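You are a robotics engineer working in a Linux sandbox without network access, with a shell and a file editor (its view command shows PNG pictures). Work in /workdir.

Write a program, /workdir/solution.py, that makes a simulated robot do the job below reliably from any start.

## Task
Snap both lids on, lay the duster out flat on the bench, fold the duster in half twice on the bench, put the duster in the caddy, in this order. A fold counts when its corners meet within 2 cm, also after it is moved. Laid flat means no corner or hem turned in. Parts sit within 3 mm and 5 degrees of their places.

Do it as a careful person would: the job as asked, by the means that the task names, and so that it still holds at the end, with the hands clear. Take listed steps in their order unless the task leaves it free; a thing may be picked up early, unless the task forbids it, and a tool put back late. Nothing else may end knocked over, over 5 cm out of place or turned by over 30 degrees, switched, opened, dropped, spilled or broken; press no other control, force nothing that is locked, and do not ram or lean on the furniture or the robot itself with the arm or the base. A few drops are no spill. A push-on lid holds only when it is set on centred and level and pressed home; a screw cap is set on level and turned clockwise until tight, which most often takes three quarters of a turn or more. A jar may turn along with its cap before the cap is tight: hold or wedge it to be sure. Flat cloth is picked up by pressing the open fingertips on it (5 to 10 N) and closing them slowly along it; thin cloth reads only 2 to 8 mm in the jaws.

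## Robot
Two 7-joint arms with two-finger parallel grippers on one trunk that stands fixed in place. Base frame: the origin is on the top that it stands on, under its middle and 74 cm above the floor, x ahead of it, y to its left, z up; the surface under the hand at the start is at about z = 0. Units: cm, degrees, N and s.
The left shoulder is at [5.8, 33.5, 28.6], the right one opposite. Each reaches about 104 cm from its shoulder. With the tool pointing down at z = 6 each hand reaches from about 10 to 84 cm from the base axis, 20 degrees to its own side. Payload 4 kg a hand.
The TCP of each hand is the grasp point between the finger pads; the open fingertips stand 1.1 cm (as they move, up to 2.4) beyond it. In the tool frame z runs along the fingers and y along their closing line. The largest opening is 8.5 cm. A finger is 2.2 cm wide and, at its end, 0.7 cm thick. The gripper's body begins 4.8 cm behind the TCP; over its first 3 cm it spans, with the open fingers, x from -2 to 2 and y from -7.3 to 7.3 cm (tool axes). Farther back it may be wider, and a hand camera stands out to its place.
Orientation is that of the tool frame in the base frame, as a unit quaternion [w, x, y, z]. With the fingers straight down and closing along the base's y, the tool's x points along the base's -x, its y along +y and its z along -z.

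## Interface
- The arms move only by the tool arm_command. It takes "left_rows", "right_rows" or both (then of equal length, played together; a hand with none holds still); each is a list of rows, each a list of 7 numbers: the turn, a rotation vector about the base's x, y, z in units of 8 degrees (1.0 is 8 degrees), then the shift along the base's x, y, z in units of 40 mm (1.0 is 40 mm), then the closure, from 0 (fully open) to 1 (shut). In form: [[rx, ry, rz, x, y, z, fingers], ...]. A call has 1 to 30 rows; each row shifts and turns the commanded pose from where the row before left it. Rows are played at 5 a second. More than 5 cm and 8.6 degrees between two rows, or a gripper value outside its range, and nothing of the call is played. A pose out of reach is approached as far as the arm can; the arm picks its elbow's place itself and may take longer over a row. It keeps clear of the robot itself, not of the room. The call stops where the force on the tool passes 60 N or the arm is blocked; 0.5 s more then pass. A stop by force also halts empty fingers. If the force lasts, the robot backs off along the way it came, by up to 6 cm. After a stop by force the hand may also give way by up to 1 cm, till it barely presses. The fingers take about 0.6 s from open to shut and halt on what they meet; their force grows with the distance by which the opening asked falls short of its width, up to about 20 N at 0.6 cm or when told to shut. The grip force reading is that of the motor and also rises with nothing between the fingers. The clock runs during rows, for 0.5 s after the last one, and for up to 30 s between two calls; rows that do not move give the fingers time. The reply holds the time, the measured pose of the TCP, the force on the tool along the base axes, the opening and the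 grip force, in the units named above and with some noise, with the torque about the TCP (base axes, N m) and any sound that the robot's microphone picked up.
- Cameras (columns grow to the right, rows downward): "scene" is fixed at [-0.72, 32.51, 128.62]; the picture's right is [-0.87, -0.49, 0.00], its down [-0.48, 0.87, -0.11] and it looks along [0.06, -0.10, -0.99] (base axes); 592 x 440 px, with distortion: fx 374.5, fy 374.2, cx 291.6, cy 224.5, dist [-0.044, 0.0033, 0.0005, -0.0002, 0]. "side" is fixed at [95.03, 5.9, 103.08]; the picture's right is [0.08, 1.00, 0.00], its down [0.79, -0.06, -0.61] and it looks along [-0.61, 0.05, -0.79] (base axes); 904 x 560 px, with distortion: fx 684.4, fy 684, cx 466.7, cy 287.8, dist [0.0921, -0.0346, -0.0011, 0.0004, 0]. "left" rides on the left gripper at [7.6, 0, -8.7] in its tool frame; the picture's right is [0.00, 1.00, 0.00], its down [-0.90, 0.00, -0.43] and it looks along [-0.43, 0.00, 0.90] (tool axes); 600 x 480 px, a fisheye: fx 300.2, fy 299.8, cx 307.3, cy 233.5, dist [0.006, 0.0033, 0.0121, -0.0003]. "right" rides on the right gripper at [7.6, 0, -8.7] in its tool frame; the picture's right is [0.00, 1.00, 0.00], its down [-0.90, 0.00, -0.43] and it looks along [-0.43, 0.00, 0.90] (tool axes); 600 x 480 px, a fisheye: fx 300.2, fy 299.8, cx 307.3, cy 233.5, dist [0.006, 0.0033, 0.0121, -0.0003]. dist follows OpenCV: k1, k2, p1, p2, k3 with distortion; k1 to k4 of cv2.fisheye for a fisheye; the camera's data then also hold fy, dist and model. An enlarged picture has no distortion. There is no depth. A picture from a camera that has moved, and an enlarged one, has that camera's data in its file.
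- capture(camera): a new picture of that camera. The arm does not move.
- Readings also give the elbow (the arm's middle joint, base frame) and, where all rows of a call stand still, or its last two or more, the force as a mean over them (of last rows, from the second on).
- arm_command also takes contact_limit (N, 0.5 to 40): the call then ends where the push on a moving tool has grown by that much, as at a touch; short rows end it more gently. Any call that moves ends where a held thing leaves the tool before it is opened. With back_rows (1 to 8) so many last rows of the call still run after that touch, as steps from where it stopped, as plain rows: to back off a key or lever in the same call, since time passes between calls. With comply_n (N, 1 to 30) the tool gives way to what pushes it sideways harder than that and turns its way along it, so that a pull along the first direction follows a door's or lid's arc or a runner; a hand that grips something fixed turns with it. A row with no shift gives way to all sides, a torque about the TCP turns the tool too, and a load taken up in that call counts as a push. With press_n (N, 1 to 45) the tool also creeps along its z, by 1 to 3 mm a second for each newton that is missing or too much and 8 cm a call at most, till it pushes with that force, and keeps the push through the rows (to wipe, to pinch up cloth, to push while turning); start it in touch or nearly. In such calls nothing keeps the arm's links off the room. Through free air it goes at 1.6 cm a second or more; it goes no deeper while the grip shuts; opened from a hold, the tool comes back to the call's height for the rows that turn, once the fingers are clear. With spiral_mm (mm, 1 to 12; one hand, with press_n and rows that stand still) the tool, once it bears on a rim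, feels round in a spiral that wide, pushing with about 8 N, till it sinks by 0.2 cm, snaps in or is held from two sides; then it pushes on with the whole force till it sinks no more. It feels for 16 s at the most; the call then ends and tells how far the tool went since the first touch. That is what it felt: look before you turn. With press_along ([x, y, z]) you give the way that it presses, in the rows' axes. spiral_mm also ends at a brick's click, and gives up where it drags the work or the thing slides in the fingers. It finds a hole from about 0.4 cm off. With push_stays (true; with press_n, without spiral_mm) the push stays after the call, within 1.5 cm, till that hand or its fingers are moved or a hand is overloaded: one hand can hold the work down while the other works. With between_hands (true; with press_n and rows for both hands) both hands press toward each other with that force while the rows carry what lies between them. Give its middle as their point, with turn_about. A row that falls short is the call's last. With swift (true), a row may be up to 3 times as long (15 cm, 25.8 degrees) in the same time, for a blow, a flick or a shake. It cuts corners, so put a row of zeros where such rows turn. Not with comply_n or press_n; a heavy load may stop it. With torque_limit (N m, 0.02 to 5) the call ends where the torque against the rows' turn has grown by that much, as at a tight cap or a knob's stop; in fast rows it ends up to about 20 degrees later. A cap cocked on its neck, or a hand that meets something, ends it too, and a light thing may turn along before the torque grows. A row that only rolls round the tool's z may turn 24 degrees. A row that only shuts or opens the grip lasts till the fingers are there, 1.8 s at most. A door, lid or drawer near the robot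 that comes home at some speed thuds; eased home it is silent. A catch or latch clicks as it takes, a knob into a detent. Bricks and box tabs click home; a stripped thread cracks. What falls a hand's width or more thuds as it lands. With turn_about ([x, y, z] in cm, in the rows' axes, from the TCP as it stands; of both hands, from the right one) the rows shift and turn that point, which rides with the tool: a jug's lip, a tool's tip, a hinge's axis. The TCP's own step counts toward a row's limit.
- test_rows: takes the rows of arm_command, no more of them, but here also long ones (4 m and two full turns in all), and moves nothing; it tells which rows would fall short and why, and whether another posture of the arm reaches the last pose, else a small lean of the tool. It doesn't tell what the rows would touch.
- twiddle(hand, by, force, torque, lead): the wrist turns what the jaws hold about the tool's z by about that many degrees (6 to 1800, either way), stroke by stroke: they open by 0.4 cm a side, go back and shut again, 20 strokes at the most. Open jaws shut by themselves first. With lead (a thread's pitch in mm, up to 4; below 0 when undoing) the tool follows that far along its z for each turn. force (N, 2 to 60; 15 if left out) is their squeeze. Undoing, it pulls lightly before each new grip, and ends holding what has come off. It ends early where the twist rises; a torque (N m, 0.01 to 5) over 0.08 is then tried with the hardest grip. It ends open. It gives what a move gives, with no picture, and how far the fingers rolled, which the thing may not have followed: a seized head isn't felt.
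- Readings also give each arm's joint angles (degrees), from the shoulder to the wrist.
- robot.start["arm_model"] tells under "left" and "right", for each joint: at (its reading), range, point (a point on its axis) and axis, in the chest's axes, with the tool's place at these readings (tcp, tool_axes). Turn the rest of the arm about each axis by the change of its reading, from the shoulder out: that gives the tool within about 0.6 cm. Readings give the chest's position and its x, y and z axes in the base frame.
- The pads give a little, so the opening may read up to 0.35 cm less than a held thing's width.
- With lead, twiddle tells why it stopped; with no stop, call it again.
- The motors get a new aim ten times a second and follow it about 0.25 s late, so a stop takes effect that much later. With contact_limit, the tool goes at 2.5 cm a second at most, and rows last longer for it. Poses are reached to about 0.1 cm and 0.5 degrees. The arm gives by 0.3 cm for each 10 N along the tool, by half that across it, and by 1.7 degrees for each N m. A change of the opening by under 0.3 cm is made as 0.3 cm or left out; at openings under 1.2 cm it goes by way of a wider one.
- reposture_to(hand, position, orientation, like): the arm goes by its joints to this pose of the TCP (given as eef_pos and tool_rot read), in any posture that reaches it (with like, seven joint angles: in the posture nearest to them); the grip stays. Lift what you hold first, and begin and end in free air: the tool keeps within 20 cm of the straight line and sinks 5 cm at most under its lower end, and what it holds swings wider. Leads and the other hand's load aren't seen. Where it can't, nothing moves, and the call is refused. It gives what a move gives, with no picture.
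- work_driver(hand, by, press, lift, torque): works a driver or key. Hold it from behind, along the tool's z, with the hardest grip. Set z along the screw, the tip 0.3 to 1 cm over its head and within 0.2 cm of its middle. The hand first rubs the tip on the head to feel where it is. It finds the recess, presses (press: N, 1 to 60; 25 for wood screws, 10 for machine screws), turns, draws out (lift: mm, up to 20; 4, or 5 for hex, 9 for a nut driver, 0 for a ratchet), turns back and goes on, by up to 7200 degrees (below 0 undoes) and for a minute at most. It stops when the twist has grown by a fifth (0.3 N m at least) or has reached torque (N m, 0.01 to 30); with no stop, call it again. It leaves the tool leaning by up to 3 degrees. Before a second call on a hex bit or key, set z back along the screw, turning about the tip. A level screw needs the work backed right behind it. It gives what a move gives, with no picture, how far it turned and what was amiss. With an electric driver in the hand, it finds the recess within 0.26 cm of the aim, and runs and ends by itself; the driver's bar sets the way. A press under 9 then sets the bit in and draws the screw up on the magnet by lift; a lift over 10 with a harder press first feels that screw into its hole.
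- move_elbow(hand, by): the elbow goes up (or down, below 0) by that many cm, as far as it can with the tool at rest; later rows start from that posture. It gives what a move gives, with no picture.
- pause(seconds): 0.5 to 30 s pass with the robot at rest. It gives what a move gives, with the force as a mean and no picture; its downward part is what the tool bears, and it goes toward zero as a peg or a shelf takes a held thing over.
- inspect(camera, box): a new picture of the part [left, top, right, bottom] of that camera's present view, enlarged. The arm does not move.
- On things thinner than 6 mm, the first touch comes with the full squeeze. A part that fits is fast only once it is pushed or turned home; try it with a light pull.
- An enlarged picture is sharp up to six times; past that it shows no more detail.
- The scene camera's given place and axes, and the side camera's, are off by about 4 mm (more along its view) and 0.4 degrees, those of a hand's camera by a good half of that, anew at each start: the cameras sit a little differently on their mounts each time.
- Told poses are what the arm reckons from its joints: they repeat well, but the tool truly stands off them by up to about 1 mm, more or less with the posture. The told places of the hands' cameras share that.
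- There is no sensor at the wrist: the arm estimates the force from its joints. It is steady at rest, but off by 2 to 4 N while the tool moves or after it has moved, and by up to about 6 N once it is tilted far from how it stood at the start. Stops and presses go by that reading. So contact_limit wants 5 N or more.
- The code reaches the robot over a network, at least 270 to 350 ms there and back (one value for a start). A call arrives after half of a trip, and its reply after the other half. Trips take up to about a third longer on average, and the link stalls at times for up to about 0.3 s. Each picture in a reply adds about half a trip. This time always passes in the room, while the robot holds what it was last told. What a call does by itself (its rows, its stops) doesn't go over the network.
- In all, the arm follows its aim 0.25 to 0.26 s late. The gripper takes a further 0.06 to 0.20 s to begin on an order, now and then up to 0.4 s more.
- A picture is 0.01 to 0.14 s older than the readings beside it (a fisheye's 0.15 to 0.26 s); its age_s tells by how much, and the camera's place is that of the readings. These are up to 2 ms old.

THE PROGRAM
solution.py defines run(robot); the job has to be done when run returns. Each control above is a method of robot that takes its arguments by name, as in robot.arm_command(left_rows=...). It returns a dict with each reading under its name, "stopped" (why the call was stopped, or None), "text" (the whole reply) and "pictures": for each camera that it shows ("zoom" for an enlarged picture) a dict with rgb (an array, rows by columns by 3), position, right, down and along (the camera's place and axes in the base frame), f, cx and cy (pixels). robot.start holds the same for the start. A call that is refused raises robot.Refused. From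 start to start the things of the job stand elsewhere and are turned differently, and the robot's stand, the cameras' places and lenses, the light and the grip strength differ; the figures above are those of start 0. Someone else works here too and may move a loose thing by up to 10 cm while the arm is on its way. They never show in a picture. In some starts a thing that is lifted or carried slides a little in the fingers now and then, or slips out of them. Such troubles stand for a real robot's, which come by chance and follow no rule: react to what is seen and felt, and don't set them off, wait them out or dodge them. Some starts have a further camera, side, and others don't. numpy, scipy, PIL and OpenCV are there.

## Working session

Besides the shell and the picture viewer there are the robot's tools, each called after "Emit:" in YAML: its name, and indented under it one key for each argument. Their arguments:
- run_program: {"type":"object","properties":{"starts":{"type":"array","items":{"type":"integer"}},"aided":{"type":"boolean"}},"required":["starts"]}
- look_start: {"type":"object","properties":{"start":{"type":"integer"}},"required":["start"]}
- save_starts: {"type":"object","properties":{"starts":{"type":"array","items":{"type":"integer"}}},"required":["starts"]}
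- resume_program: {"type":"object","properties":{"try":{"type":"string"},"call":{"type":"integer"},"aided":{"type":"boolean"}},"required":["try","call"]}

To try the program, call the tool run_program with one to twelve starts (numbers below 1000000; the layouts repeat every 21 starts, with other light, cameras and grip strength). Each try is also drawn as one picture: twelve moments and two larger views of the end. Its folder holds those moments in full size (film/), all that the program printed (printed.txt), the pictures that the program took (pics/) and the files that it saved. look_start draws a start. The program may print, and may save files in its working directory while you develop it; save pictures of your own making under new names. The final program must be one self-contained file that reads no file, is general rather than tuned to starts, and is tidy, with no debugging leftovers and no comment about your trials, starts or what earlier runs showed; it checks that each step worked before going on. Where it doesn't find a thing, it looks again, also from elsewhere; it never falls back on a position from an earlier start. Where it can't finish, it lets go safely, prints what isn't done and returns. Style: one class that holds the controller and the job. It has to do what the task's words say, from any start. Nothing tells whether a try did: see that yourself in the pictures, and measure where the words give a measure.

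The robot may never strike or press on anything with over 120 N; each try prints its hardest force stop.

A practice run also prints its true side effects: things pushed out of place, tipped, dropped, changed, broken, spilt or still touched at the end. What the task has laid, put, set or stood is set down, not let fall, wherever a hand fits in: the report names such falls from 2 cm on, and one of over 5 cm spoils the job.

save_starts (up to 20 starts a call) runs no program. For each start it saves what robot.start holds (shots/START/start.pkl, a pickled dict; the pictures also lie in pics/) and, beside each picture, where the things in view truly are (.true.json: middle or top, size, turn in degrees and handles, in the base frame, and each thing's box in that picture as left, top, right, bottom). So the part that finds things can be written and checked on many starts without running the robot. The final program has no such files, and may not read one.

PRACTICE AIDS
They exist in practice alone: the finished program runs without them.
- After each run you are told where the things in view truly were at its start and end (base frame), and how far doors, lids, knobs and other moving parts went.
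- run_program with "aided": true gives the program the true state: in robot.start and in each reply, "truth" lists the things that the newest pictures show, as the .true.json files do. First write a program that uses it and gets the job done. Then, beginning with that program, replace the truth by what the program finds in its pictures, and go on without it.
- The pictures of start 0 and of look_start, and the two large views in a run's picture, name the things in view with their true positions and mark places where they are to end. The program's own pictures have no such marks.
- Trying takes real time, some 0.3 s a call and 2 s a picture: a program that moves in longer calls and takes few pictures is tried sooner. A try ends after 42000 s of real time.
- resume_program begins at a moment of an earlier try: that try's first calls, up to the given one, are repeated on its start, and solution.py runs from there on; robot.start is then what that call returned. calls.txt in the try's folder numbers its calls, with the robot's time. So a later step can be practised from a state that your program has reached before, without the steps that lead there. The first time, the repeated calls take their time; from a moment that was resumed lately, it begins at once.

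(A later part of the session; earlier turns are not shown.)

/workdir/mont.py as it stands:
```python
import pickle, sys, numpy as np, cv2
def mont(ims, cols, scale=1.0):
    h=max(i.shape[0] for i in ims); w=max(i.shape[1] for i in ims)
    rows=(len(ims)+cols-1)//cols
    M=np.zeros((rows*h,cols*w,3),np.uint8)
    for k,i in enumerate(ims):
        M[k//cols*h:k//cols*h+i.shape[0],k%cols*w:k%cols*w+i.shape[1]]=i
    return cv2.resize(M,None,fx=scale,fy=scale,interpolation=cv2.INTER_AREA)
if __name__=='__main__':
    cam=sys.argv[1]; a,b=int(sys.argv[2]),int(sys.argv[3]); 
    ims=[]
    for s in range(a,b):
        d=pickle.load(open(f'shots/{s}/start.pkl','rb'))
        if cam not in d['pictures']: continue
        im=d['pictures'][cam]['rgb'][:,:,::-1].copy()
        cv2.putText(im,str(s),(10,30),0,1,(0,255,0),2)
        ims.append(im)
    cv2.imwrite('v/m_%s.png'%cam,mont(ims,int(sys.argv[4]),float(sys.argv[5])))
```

View /workdir/v/m_right.png

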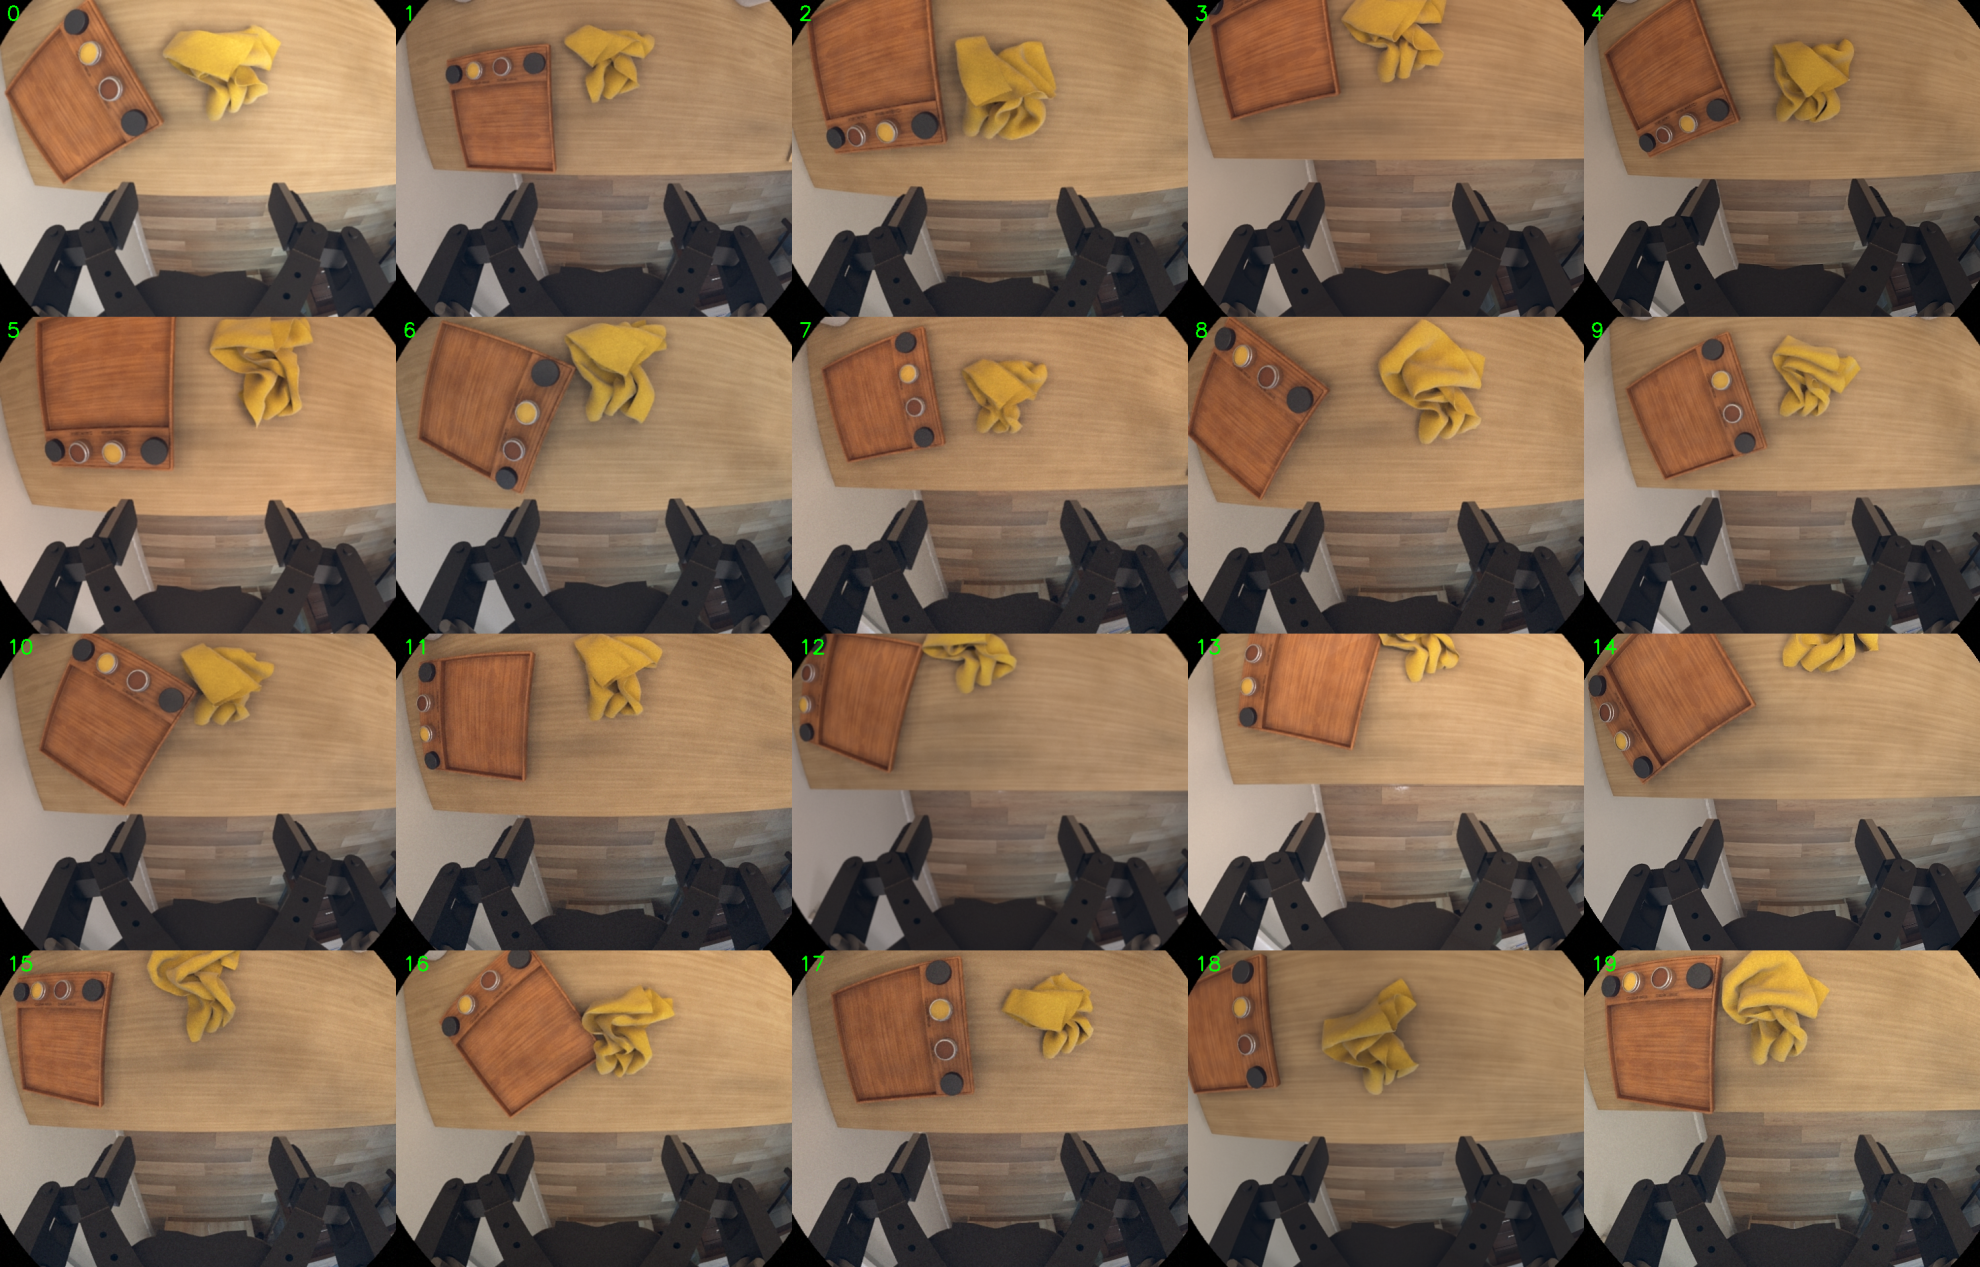

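View /workdir/v/m_scene.png

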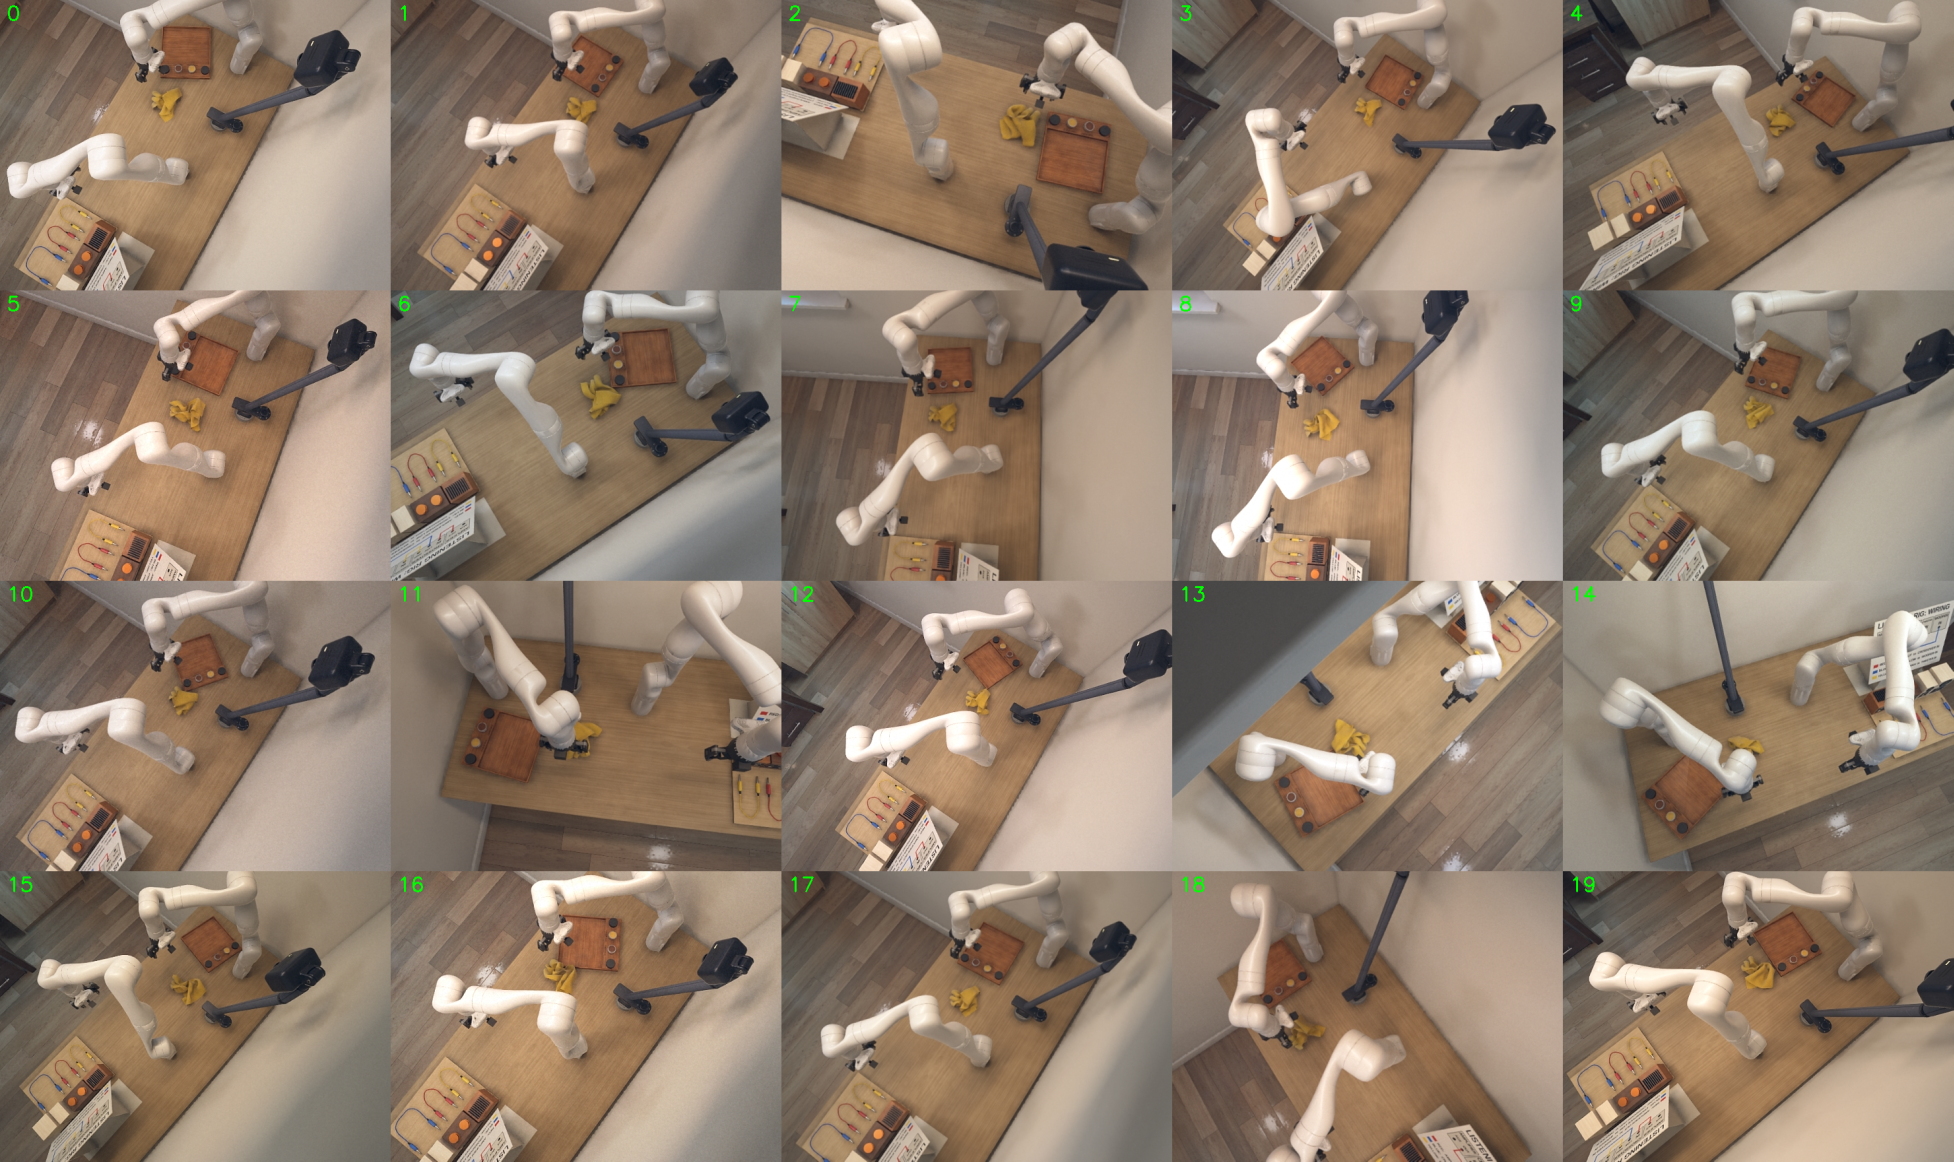

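View /workdir/v/m_side.png

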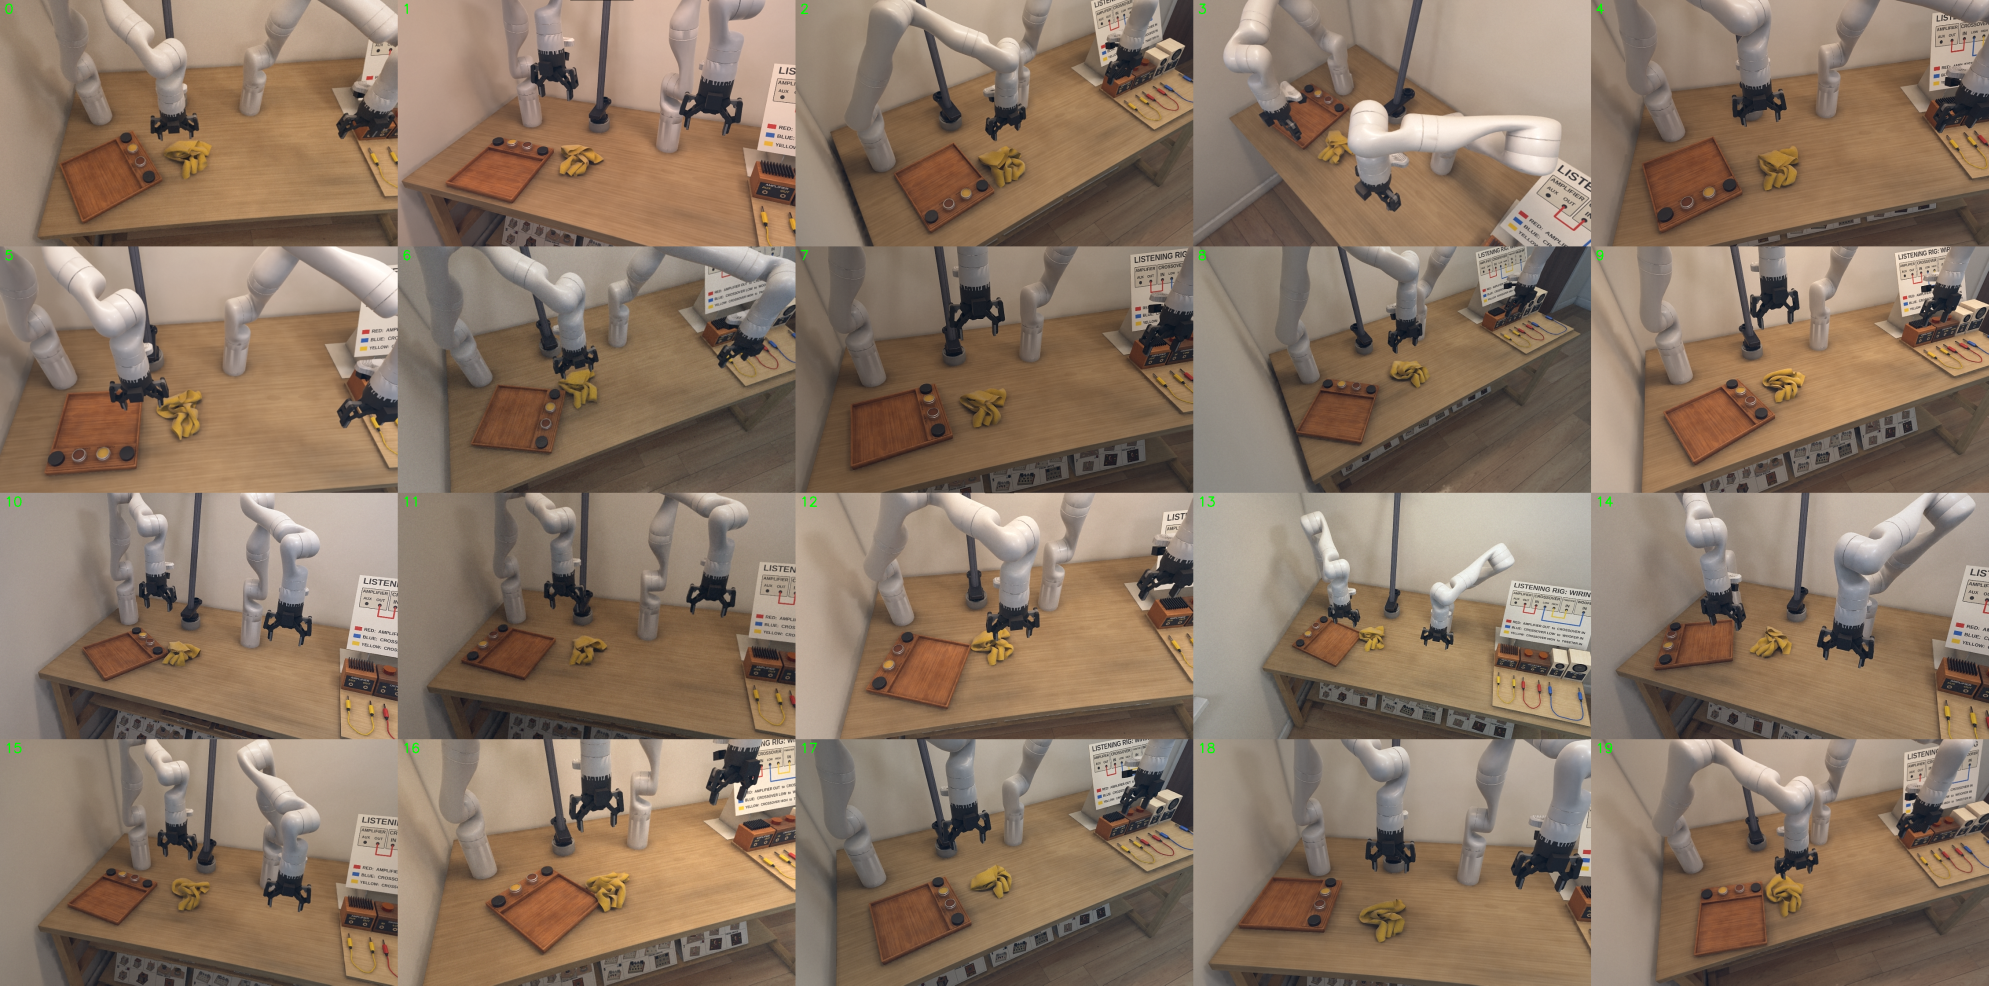

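```bash
cd /workdir; cat > base.py <<'E'
import time, pickle
import numpy as np, cv2
from scipy.spatial.transform import Rotation as Rot

DOWN = Rot.from_matrix(np.diag([-1.0, 1.0, -1.0]))
def pose(yaw=0, tilt=0):
    return Rot.from_euler('z', yaw, degrees=True) * Rot.from_euler('y', tilt, degrees=True) * DOWN

def project(cam, P):
    d = np.asarray(P, float) - cam['position']
    x, y, z = d @ cam['right'], d @ cam['down'], d @ cam['along']
    k = cam.get('dist'); fy = cam.get('fy', cam['f'])
    if cam.get('model') == 'fisheye':
        r = np.hypot(x, y) + 1e-12; t = np.arctan2(r, z); t2 = t*t
        s = t*(1 + t2*(k[0] + t2*(k[1] + t2*(k[2] + t2*k[3]))))/r
        u, v = x*s, y*s
    else:
        u, v = x/z, y/z
        if k is not None:
            r2 = u*u + v*v; s = 1 + r2*(k[0] + r2*(k[1] + r2*k[4]))
            u, v = u*s + 2*k[2]*u*v + k[3]*(r2 + 2*u*u), v*s + k[2]*(r2 + 2*v*v) + 2*k[3]*u*v
    return np.stack([cam['cx'] + cam['f']*u, cam['cy'] + fy*v], -1)

def rays(cam, px):
    px = np.asarray(px, float); k = cam.get('dist')
    u = (px[..., 0] - cam['cx'])/cam['f']; v = (px[..., 1] - cam['cy'])/cam.get('fy', cam['f'])
    if cam.get('model') == 'fisheye':
        td = np.hypot(u, v) + 1e-12; t = td.copy()
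        for _ in range(10):
            t2 = t*t; t = td/(1 + t2*(k[0] + t2*(k[1] + t2*(k[2] + t2*k[3]))))
        x, y, z = u/td*np.sin(t), v/td*np.sin(t), np.cos(t)
    else:
        x, y = u, v
        if k is not None:
            for _ in range(10):
                r2 = x*x + y*y; s = 1 + r2*(k[0] + r2*(k[1] + r2*k[4]))
                x, y = (u - 2*k[2]*x*y - k[3]*(r2 + 2*x*x))/s, (v - k[2]*(r2 + 2*y*y) - 2*k[3]*x*y)/s
        z = np.ones_like(x)
    d = x[..., None]*cam['right'] + y[..., None]*cam['down'] + z[..., None]*cam['along']
    return d/np.linalg.norm(d, axis=-1, keepdims=True)

def on_plane(cam, px, z):
    d = rays(cam, px)
    return cam['position'] + d*((z - cam['position'][2])/d[..., 2])[..., None]

class Base:
    def __init__(self, robot):
        self.robot = robot; self.r = robot.start
        self.grip = {h: (0.0 if self.r[h+'_gripper_width'] > 8 else 1.0 if self.r[h+'_gripper_width'] < 1.5 else 1-self.r[h+'_gripper_width']/8.5) for h in ('left','right')}
        self.n = 0; self.truth = robot.start.get('truth')
    def call(self, name, **kw):
        t = time.time()
        r = getattr(self.robot, name)(**kw)
        self.n += 1
        if 'left_eef_pos' in r: self.r = r
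        if r.get('truth'): self.truth = r['truth']
        self.dt = time.time() - t
        return r
    def pos(self, h): return np.array(self.r[h+'_eef_pos'], float)
    def rot(self, h):
        w, x, y, z = self.r[h+'_tool_rot']; return Rot.from_quat([x, y, z, w])
    def force(self, h): return np.array(self.r[h+'_contact_force'], float)
    def width(self, h): return self.r[h+'_gripper_width']
    def log(self, tag, h):
        r = self.r
        print(f"[{self.n}] {tag} t={r['clock']} dt={self.dt:.1f} {h} p={r[h+'_eef_pos']} F={r[h+'_contact_force']} T={r[h+'_ft_torque']} w={r[h+'_gripper_width']} g={r[h+'_grip_force']} stop={r['stopped']}", flush=True)
    def move(self, step=4.0, turn=8.0, hold=0, opts={}, **goals):
        legs = {}
        n = 1
        for h, (p, R) in goals.items():
            dp = np.zeros(3) if p is None else np.asarray(p, float) - self.pos(h)
            dr = np.zeros(3) if R is None else (R*self.rot(h).inv()).as_rotvec(degrees=True)
            legs[h] = (dr, dp)
            n = max(n, int(np.ceil(np.linalg.norm(dp)/step)), int(np.ceil(np.linalg.norm(dr)/turn)))
        rows = {h+'_rows': [[*(dr/n/8), *(dp/n/4), self.grip[h]]]*n + [[0]*6 + [self.grip[h]]]*hold for h, (dr, dp) in legs.items()}
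        for i in range(0, n + hold, 30):
            r = self.call('arm_command', **{k: [[float(x) for x in w] for w in v[i:i+30]] for k, v in rows.items()}, **opts)
            if r['stopped']: break
        return r
    def fingers(self, h, c, n=1, **opts):
        c0 = self.grip[h]; self.grip[h] = c
        return self.call('arm_command', **{h+'_rows': [[0]*6 + [float(c0 + (c - c0)*(i+1)/n)] for i in range(n)]}, **opts)
    def snap(self, cam):
        return self.call('capture', camera=cam)['pictures'][cam]
    def things(self, name):
        return [t for t in (self.truth['things'] if isinstance(self.truth, dict) else self.truth) if t['name'] == name]
E
cat > mk.sh <<'E'
#!/bin/bash
cat base.py $1 > solution.py; python3 -m py_compile solution.py
E
chmod +x mk.sh
cat > e1.py <<'E'
def run(robot):
    b = Base(robot)
    print(type(b.truth), b.things('pot lid'))
    lids = [np.array(t['centre']) for t in b.things('pot lid')]
    mid = (lids[0]+lids[1])/2
    r = b.move(right=([mid[0]+8, mid[1], 22], pose(0, 25)))
    b.log('over', 'right'); print(r['text']); print(r.keys(), r['pictures'].keys())
    r = b.call('capture', camera='right'); b.log('cap','right'); print(r['text']); print(r.keys(), r['pictures'].keys())
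    print(r['truth'])
    r = b.call('inspect', camera='right', box=[200,140,400,300]); b.log('insp','right'); print(r['text']); print({k:(v if k!='rgb' else v.shape) for k,v in r['pictures']['zoom'].items()})
    r = b.move(right=([mid[0], mid[1], 10], pose(28+90, 0)))
    b.log('near', 'right')
    b.snap('right')
    r = b.move(right=([mid[0], mid[1], 10], pose(28, 0)))
    b.log('near', 'right')
    b.snap('right')
    c = b.snap('side')
    u = project(c, mid)
    r = b.call('inspect', camera='side', box=[int(u[0]-75),int(u[1]-60),int(u[0]+75),int(u[1]+60)]); b.log('insp','right');print({k:(v if k!='rgb' else v.shape) for k,v in r['pictures']['zoom'].items()})
    r = b.move(right=([30, 4, 25], pose(0, 0)))
    b.log('back', 'right')
    for k in range(3):
        b.move(right=([30, 4, 25], pose(0, 0))); b.log('again', 'right')
    for c in (0.2,0.4,0.6,0.8,0.9,1.0,0):
        b.fingers('right', c); b.log(f'grip {c}', 'right')
    print(b.call('test_rows', right_rows=[[0,0,0,0,0,-5,0]]))
E
./mk.sh e1.py
```

```text
(no output)
```

Emit:
run_program:
  starts: [0]
  aided: true

```text
start 0: the program ran to its end; ended at 27 s after 21 calls; force stops 0; side effects: none; picture: runs/003_start0/film.png
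truly, at the start (base frame, cm): pot lid middle [20.3, -20.7, 3.0], turned 28.0 degrees; pot lid middle [39.1, -10.8, 3.0], turned 28.0 degrees; duster middle [29.8, 3.9, 2.4], its own corners [[34.2, 11.5, 0.1], [39.7, 2.2, 0.1], [26.8, 6.6, 5.6], [25.2, 14.1, 0.1]], 20% lying open; bench top [16.5, 35.0, 0.0], turned -90.0 degrees; caddy top [36.5, -28.7, 0.6], turned -152.0 degrees; yellow plug middle [35.8, 75.5, 2.1], turned 90.0 degrees; yellow lead middle [45.3, 79.3, 1.7]; caddy middle [34.8, -25.5, 2.3], turned 28.0 degrees; yellow plug middle [35.8, 83.0, 2.1], turned 90.0 degrees; red plug middle [35.8, 87.5, 2.1], turned 90.0 degrees; red lead middle [45.3, 91.2, 1.7]; red plug middle [35.8, 95.0, 2.1], turned 90.0 degrees
truly, at the end (base frame, cm): pot lid middle [20.3, -20.7, 3.0], turned 28.0 degrees; pot lid middle [39.1, -10.8, 3.0], turned 28.0 degrees; duster middle [29.8, 3.9, 2.4], its own corners [[34.2, 11.5, 0.1], [39.7, 2.2, 0.1], [26.8, 6.6, 5.6], [25.2, 14.1, 0.1]], 20% lying open; bench top [16.5, 35.0, 0.0], turned -90.0 degrees; caddy top [36.5, -28.7, 0.6], turned -152.0 degrees; yellow plug middle [35.8, 75.5, 2.1], turned 90.0 degrees; yellow lead middle [45.3, 79.3, 1.7]; caddy middle [34.8, -25.5, 2.3], turned 28.0 degrees; yellow plug middle [35.8, 83.0, 2.1], turned 90.0 degrees; red plug middle [35.8, 87.5, 2.1], turned 90.0 degrees; red lead middle [45.3, 91.2, 1.7]; red plug middle [35.8, 95.0, 2.1], turned 90.0 degrees
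 w=6.84 g=0.0 stop=None
[15] grip 0.4 t=19.9 dt=0.8 right p=[30.02, 3.99, 25.01] F=[-1.1, -1.1, -1.2] T=[0.07, -0.26, -0.05] w=5.11 g=0.0 stop=None
[16] grip 0.6 t=21.1 dt=0.9 right p=[30.02, 3.99, 24.98] F=[-1.1, -1.1, -1.1] T=[0.08, -0.26, -0.05] w=3.46 g=0.0 stop=None
[17] grip 0.8 t=22.3 dt=0.8 right p=[30.02, 3.98, 24.98] F=[-1.0, -1.2, -1.2] T=[0.08, -0.26, -0.05] w=1.73 g=0.0 stop=None
[18] grip 0.9 t=23.5 dt=0.8 right p=[30.02, 3.98, 24.98] F=[-1.0, -1.1, -1.2] T=[0.08, -0.26, -0.05] w=0.86 g=0.0 stop=None
[19] grip 1.0 t=24.8 dt=0.8 right p=[30.02, 3.98, 24.98] F=[-1.0, -1.1, -1.2] T=[0.07, -0.25, -0.06] w=0.0 g=16.0 stop=None
[20] grip 0 t=26.4 dt=1.2 right p=[30.02, 3.98, 24.97] F=[-1.0, -1.1, -1.2] T=[0.07, -0.25, -0.05] w=8.53 g=0.0 stop=None
{'stopped': None, 'text': 'every row is in reach', 'every row is in reach': '', 'truth': [{'name': 'pot lid', 'centre': [20.3, -20.7, 3.0], 'size': [4.5, 4.5, 1.5], 'yaw': 28.0, 'tilt': 0, 'foot_top_z': [2.2, 3.7]}, {'name': 'pot lid', 'centre': [39.1, -10.8, 3.0], 'size': [4.5, 4.5, 1.5], 'yaw': 28.0, 'tilt': 0, 'foot_top_z': [2.2, 3.7]}, {'name': 'duster', 'centre': [29.8, 3.9, 2.4], 'corners': [[39.7, 2.2, 0.1], [25.2, 14.1, 0.1], [23.0, 10.0, 0.6], [28.1, -5.6, 1.8]], 'top_z': 7.6, 'own_corners': [[34.2, 11.5, 0.1], [39.7, 2.2, 0.1], [26.8, 6.6, 5.6], [25.2, 14.1, 0.1]], 'lies_open': 0.2}, {'name': 'bench', 'top': [16.5, 35.0, 0.0], 'size': [162.0, 78.0], 'yaw': -90.0}, {'name': 'caddy', 'top': [36.5, -28.7, 0.6], 'size': [25.8, 21.6], 'yaw': -152.0}, {'name': 'yellow plug', 'centre': [35.8, 75.5, 2.1], 'size': [1.5, 1.5, 7.0], 'yaw': 90.0, 'tilt': 90, 'foot_top_z': [1.4, 2.9]}, {'name': 'yellow lead', 'centre': [45.3, 79.3, 1.7], 'corners': [[47.6, 76.7, 1.6], [48.8, 81.0, 1.6], [40.3, 83.0, 2.1], [40.3, 75.5, 2.1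]], 'top_z': 2.1}, {'name': 'caddy', 'centre': [34.8, -25.5, 2.3], 'size': [27.0, 30.0, 4.6], 'yaw': 28.0, 'tilt': 0, 'foot_top_z': [0.0, 4.6]}, {'name': 'yellow plug', 'centre': [35.8, 83.0, 2.1], 'size': [1.5, 1.5, 7.0], 'yaw': 90.0, 'tilt': 90, 'foot_top_z': [1.4, 2.9]}, {'name': 'red plug', 'centre': [35.8, 87.5, 2.1], 'size': [1.5, 1.5, 7.0], 'yaw': 90.0, 'tilt': 90, 'foot_top_z': [1.4, 2.9]}, {'name': 'red lead', 'centre': [45.3, 91.2, 1.7], 'corners': [[48.1, 88.9, 1.6], [48.0, 93.5, 1.6], [40.3, 95.0, 2.1], [40.3, 87.5, 2.1]], 'top_z': 2.1}, {'name': 'red plug', 'centre': [35.8, 95.0, 2.1], 'size': [1.5, 1.5, 7.0], 'yaw': 90.0, 'tilt': 90, 'foot_top_z': [1.4, 2.9]}], 'pictures': {}}
```

```bash
cd /workdir; ls -R runs/003_start0 | head -60; cut -c1-400 runs/003_start0/printed.txt | grep -v '^left_' | head -70; cut -c1-200 runs/003_start0/calls.txt
```

```text
runs/003_start0:
calls.txt
film
film.png
pics
printed.txt
solution.py

runs/003_start0/film:
00_0s.png
01_0s.png
02_7s.png
03_7s.png
04_14s.png
05_14s.png
06_20s.png
07_20s.png
08_26s.png
09_26s.png
10_27s.png
11_27s.png

runs/003_start0/pics:
000_left.json
000_left.png
000_right.json
000_right.png
000_scene.json
000_scene.png
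000_side.json
000_side.png
002_right.json
002_right.png
003_zoom.json
003_zoom.png
006_right.json
006_right.png
008_right.json
008_right.png
009_side.json
009_side.png
010_zoom.json
010_zoom.png
<class 'list'> [{'name': 'pot lid', 'centre': [20.3, -20.7, 3.0], 'size': [4.5, 4.5, 1.5], 'yaw': 28.0, 'tilt': 0, 'foot_top_z': [2.2, 3.7]}, {'name': 'pot lid', 'centre': [39.1, -10.8, 3.0], 'size': [4.5, 4.5, 1.5], 'yaw': 28.0, 'tilt': 0, 'foot_top_z': [2.2, 3.7]}]
[1] over t=1.7 dt=1.2 right p=[37.67, -15.78, 22.02] F=[-0.6, 0.2, 0.1] T=[-0.18, -0.19, -0.06] w=8.53 g=0.1 stop=None
clock: 1.7
right_eef_pos: [37.67, -15.78, 22.02]
right_tool_rot: [-0.216, 0.003, 0.976, 0.001]
right_contact_force: [-0.6, 0.2, 0.1]
right_ft_torque: [-0.18, -0.19, -0.06]
right_gripper_width: 8.53
right_grip_force: 0.1
right_joint angles: [19.6, 29.1, -1.9, 90.0, -8.1, 84.3, 160.8]
right_elbow: [25.51, -26.69, 65.39]
right joints allow a turn about the tool's z of: [360.0, -80.0]
chest position: [-0.0, 0.01, 28.58]
chest axes: [[1.0, 0.0, 0.0], [0.0, 1.0, 0.0], [0.0, 0.0, 1.0]]
dict_keys(['stopped', 'text', 'clock', 'left_eef_pos', 'left_tool_rot', 'left_contact_force', 'left_ft_torque', 'left_gripper_width', 'left_grip_force', 'left_joint angles', 'left_elbow', 'right_eef_pos', 'right_tool_rot', 'right_contact_force', 'right_ft_torque', 'right_gripper_width', 'right_grip_force', 'right_joint angles', 'right_elbow', "right joints allow a turn about the tool's z of", 'che
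[2] cap t=1.7 dt=1.0 right p=[37.67, -15.78, 22.02] F=[-0.6, 0.2, 0.1] T=[-0.18, -0.19, -0.06] w=8.53 g=0.1 stop=None
taken
dict_keys(['stopped', 'text', 'taken', 'truth', 'pictures']) dict_keys(['right'])
[{'name': 'pot lid', 'centre': [20.3, -20.7, 3.0], 'size': [4.5, 4.5, 1.5], 'yaw': 28.0, 'tilt': 0, 'foot_top_z': [2.2, 3.7]}, {'name': 'pot lid', 'centre': [39.1, -10.8, 3.0], 'size': [4.5, 4.5, 1.5], 'yaw': 28.0, 'tilt': 0, 'foot_top_z': [2.2, 3.7]}, {'name': 'duster', 'centre': [29.8, 3.9, 2.4], 'corners': [[39.7, 2.2, 0.1], [25.2, 14.1, 0.1], [23.0, 10.0, 0.6], [28.1, -5.6, 1.8]], 'top_z': 7.6
[3] insp t=1.7 dt=1.0 right p=[37.67, -15.78, 22.02] F=[-0.6, 0.2, 0.1] T=[-0.18, -0.19, -0.06] w=8.53 g=0.1 stop=None
2.79 times; it has an f, cx and cy of its own
{'position': array([ 34.49, -15.56,  33.06]), 'right': array([ 0.0043,  1.    , -0.0029]), 'down': array([ 0.9999, -0.0042,  0.0114]), 'along': array([ 0.0114, -0.0029, -0.9999]), 'f': 838.3, 'cx': 323.4, 'cy': 342.3, 'age_s': 0.183, 'rgb': (600, 600, 3)}
[4] near t=6.6 dt=2.9 right p=[29.73, -15.71, 9.99] F=[-1.0, -0.3, -0.4] T=[-0.06, -0.14, 0.16] w=8.53 g=0.2 stop=None
[6] near t=10.2 dt=2.3 right p=[29.73, -15.7, 9.98] F=[-1.8, -0.5, -0.4] T=[0.0, -0.3, -0.04] w=8.53 g=0.1 stop=None
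[9] insp t=10.2 dt=1.2 right p=[29.73, -15.7, 9.98] F=[-1.8, -0.5, -0.4] T=[0.0, -0.3, -0.04] w=8.53 g=0.1 stop=None
{'position': array([ 95.03,   5.9 , 103.08]), 'right': array([0.078 , 0.9969, 0.    ]), 'down': array([ 0.7878, -0.0617, -0.6129]), 'along': array([-0.611 ,  0.0478, -0.7902]), 'f': 3227.1, 'cx': 1180.3, 'cy': -24.5, 'age_s': 0.046, 'rgb': (564, 904, 3)}
[10] back t=14.1 dt=1.8 right p=[29.98, 3.98, 25.1] F=[-0.5, 0.6, -0.7] T=[-0.19, -0.17, 0.08] w=8.53 g=0.1 stop=None
[11] again t=15.1 dt=0.9 right p=[30.01, 3.96, 24.95] F=[-0.3, 0.4, 0.0] T=[-0.24, -0.13, 0.06] w=8.53 g=0.1 stop=None
[12] again t=16.2 dt=0.7 right p=[30.0, 4.03, 25.06] F=[-0.4, -0.3, -0.2] T=[-0.07, -0.09, -0.01] w=8.53 g=0.0 stop=None
[13] again t=17.2 dt=0.7 right p=[30.02, 3.98, 25.01] F=[-1.0, -1.1, -1.1] T=[0.08, -0.26, -0.05] w=8.53 g=0.0 stop=None
[14] grip 0.2 t=18.6 dt=0.9 right p=[30.02, 3.99, 25.01] F=[-1.0, -1.1, -1.1] T=[0.08, -0.26, -0.05] w=6.84 g=0.0 stop=None
[15] grip 0.4 t=19.9 dt=0.8 right p=[30.02, 3.99, 25.01] F=[-1.1, -1.1, -1.2] T=[0.07, -0.26, -0.05] w=5.11 g=0.0 stop=None
[16] grip 0.6 t=21.1 dt=0.9 right p=[30.02, 3.99, 24.98] F=[-1.1, -1.1, -1.1] T=[0.08, -0.26, -0.05] w=3.46 g=0.0 stop=None
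[17] grip 0.8 t=22.3 dt=0.8 right p=[30.02, 3.98, 24.98] F=[-1.0, -1.2, -1.2] T=[0.08, -0.26, -0.05] w=1.73 g=0.0 stop=None
[18] grip 0.9 t=23.5 dt=0.8 right p=[30.02, 3.98, 24.98] F=[-1.0, -1.1, -1.2] T=[0.08, -0.26, -0.05] w=0.86 g=0.0 stop=None
[19] grip 1.0 t=24.8 dt=0.8 right p=[30.02, 3.98, 24.98] F=[-1.0, -1.1, -1.2] T=[0.07, -0.25, -0.06] w=0.0 g=16.0 stop=None
[20] grip 0 t=26.4 dt=1.2 right p=[30.02, 3.98, 24.97] F=[-1.0, -1.1, -1.2] T=[0.07, -0.25, -0.05] w=8.53 g=0.0 stop=None
{'stopped': None, 'text': 'every row is in reach', 'every row is in reach': '', 'truth': [{'name': 'pot lid', 'centre': [20.3, -20.7, 3.0], 'size': [4.5, 4.5, 1.5], 'yaw': 28.0, 'tilt': 0, 'foot_top_z': [2.2, 3.7]}, {'name': 'pot lid', 'centre': [39.1, -10.8, 3.0], 'size': [4.5, 4.5, 1.5], 'yaw': 28.0, 'tilt': 0, 'foot_top_z': [2.2, 3.7]}, {'name': 'duster', 'centre': [29.8, 3.9, 2.4], 'corners': 
1 1.7 s arm_command
2 2.1 s capture
3 2.6 s inspect
4 6.6 s arm_command
5 6.9 s capture
6 10.2 s arm_command
7 10.5 s capture
8 11.0 s capture
9 11.5 s inspect
10 14.1 s arm_command
11 15.1 s arm_command
12 16.2 s arm_command
13 17.2 s arm_command
14 18.6 s arm_command
15 19.9 s arm_command
16 21.1 s arm_command
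17 22.3 s arm_command
18 23.5 s arm_command
19 24.8 s arm_command
20 26.4 s arm_command
21 26.8 s test_rows
```

```bash
cd /workdir; cat > vw.py <<'E'
import sys, cv2
from mont import mont
cols=int(sys.argv[1]); sc=float(sys.argv[2])
ims=[]
for f in sys.argv[3:]:
    im=cv2.imread(f); cv2.putText(im,f.split('/')[-1][:-4],(5,22),0,0.7,(0,255,0),2); ims.append(im)
cv2.imwrite('v/m.png',mont(ims,cols,sc))
E
p=runs/003_start0/pics; python3 vw.py 3 0.8 $p/002_right.png $p/003_zoom.png $p/006_right.png $p/008_right.png $p/010_zoom.png
```

```text
(no output)
```

View /workdir/v/m.png

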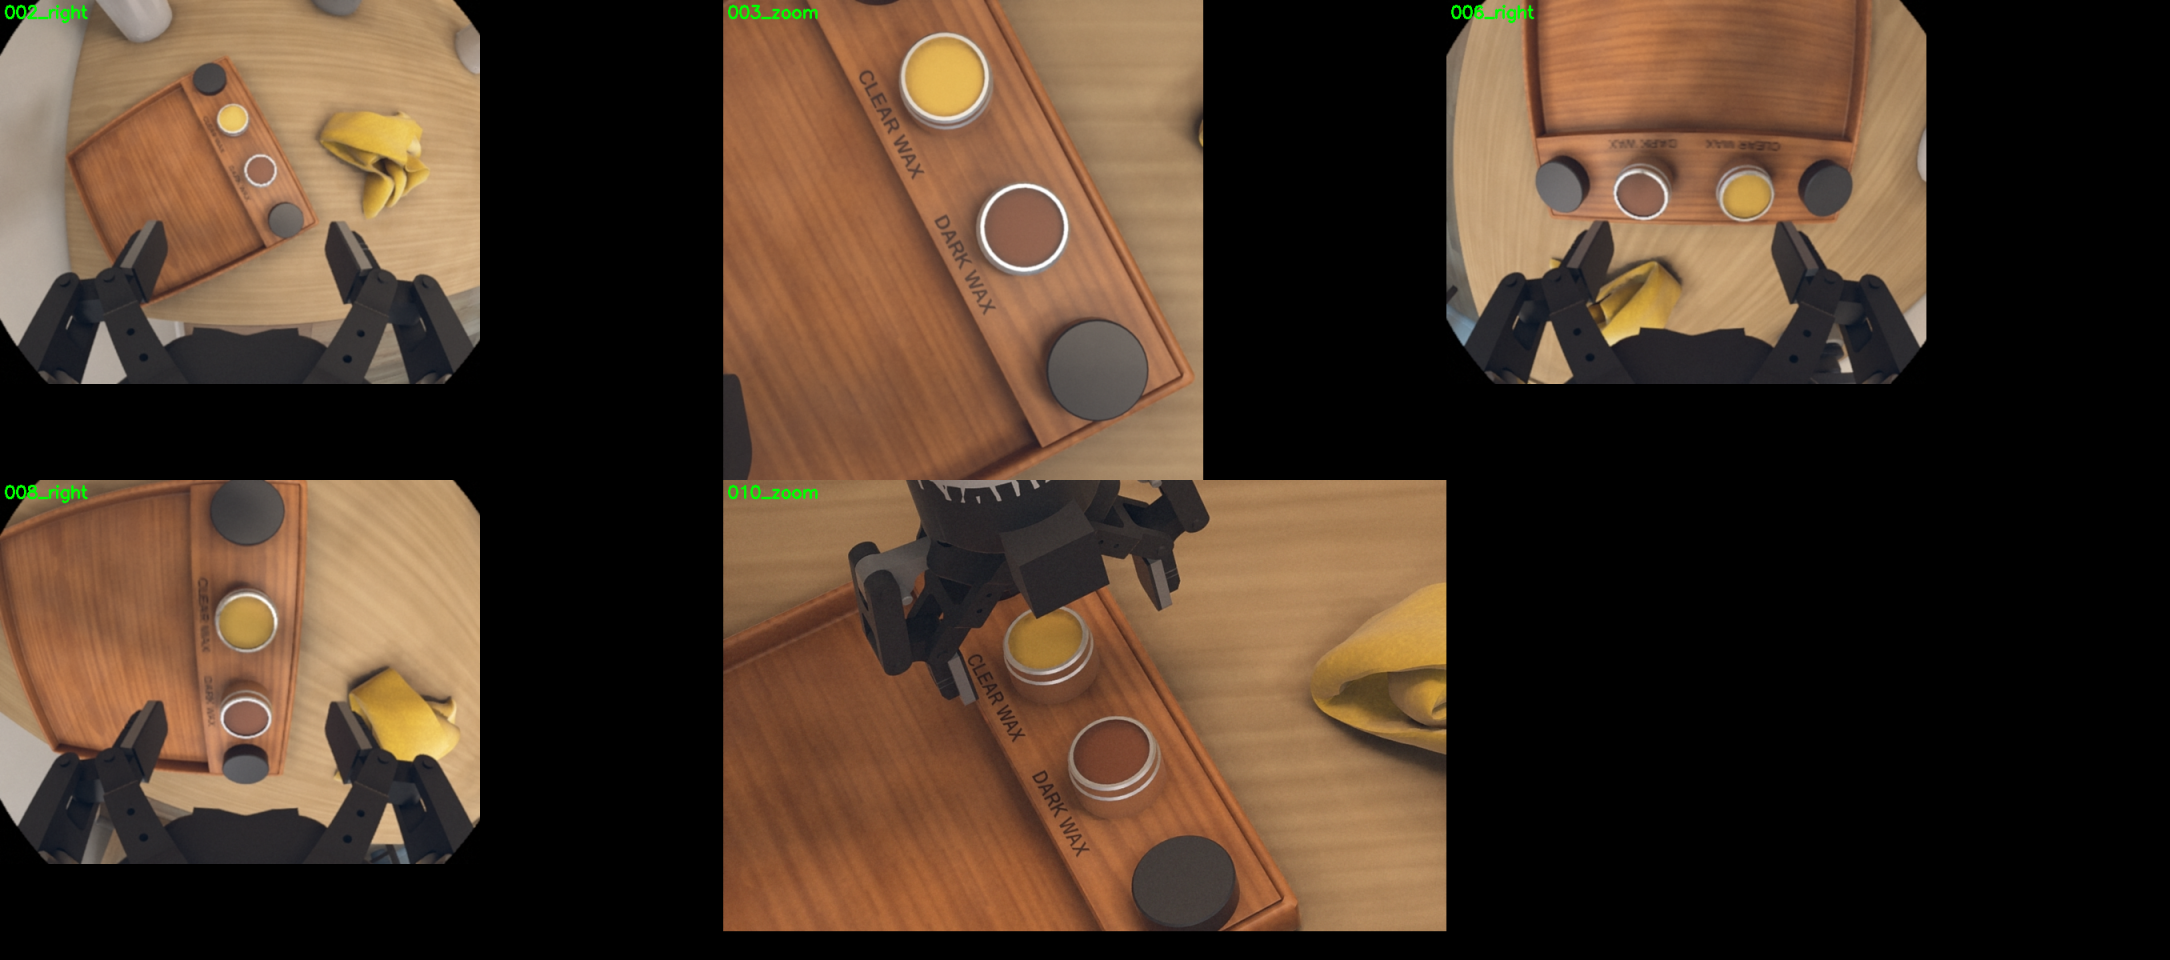

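```bash
cd /workdir; cat > ld.py <<'E'
import json, numpy as np, cv2, glob
from base import *
def load(f):
    f=f.replace('.png','')
    c=json.load(open(f+'.json'))
    c={k:(np.array(v) if isinstance(v,list) else v) for k,v in c.items()}
    c['rgb']=cv2.imread(f+'.png')[:,:,::-1].copy()
    return c
def ortho(cam, x0,x1,y0,y1,z,res):
    X,Y=np.meshgrid(np.arange(x0,x1,res),np.arange(y0,y1,res),indexing='ij')
    u=project(cam,np.stack([X,Y,np.full_like(X,z)],-1)).astype(np.float32)
    return cv2.remap(cam['rgb'],u[...,0],u[...,1],cv2.INTER_LINEAR)
E
cat > t.py <<'E'
from ld import *
from mont import mont
p='runs/003_start0/pics/'
a=np.radians(28); ex=np.array([np.cos(a),np.sin(a),0]); ey=np.array([-np.sin(a),np.cos(a),0]); mid=np.array([29.7,-15.75,0])
ims=[]
for f in ['003_zoom','006_right','010_zoom']:
    c=load(p+f)
    V,U=np.meshgrid(np.arange(-4,4,0.02),np.arange(-15,15,0.02),indexing='ij')
    P=mid+U[...,None]*ex-V[...,None]*ey+[0,0,4.6]
    u=project(c,P).astype(np.float32)
    im=cv2.remap(c['rgb'],u[...,0],u[...,1],cv2.INTER_CUBIC)[:,:,::-1].copy()
    for k in range(-14,15):
        cv2.line(im,(750+50*k,195),(750+50*k,205),(0,255,0),1)
    for s in(-1,1): cv2.circle(im,(750+int(s*3.6*50),200),100,(255,0,0),1)
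    ims.append(im)
cv2.imwrite('v/m.png',mont(ims,1,0.9))
E
python3 t.py
```

```text
(no output)
```

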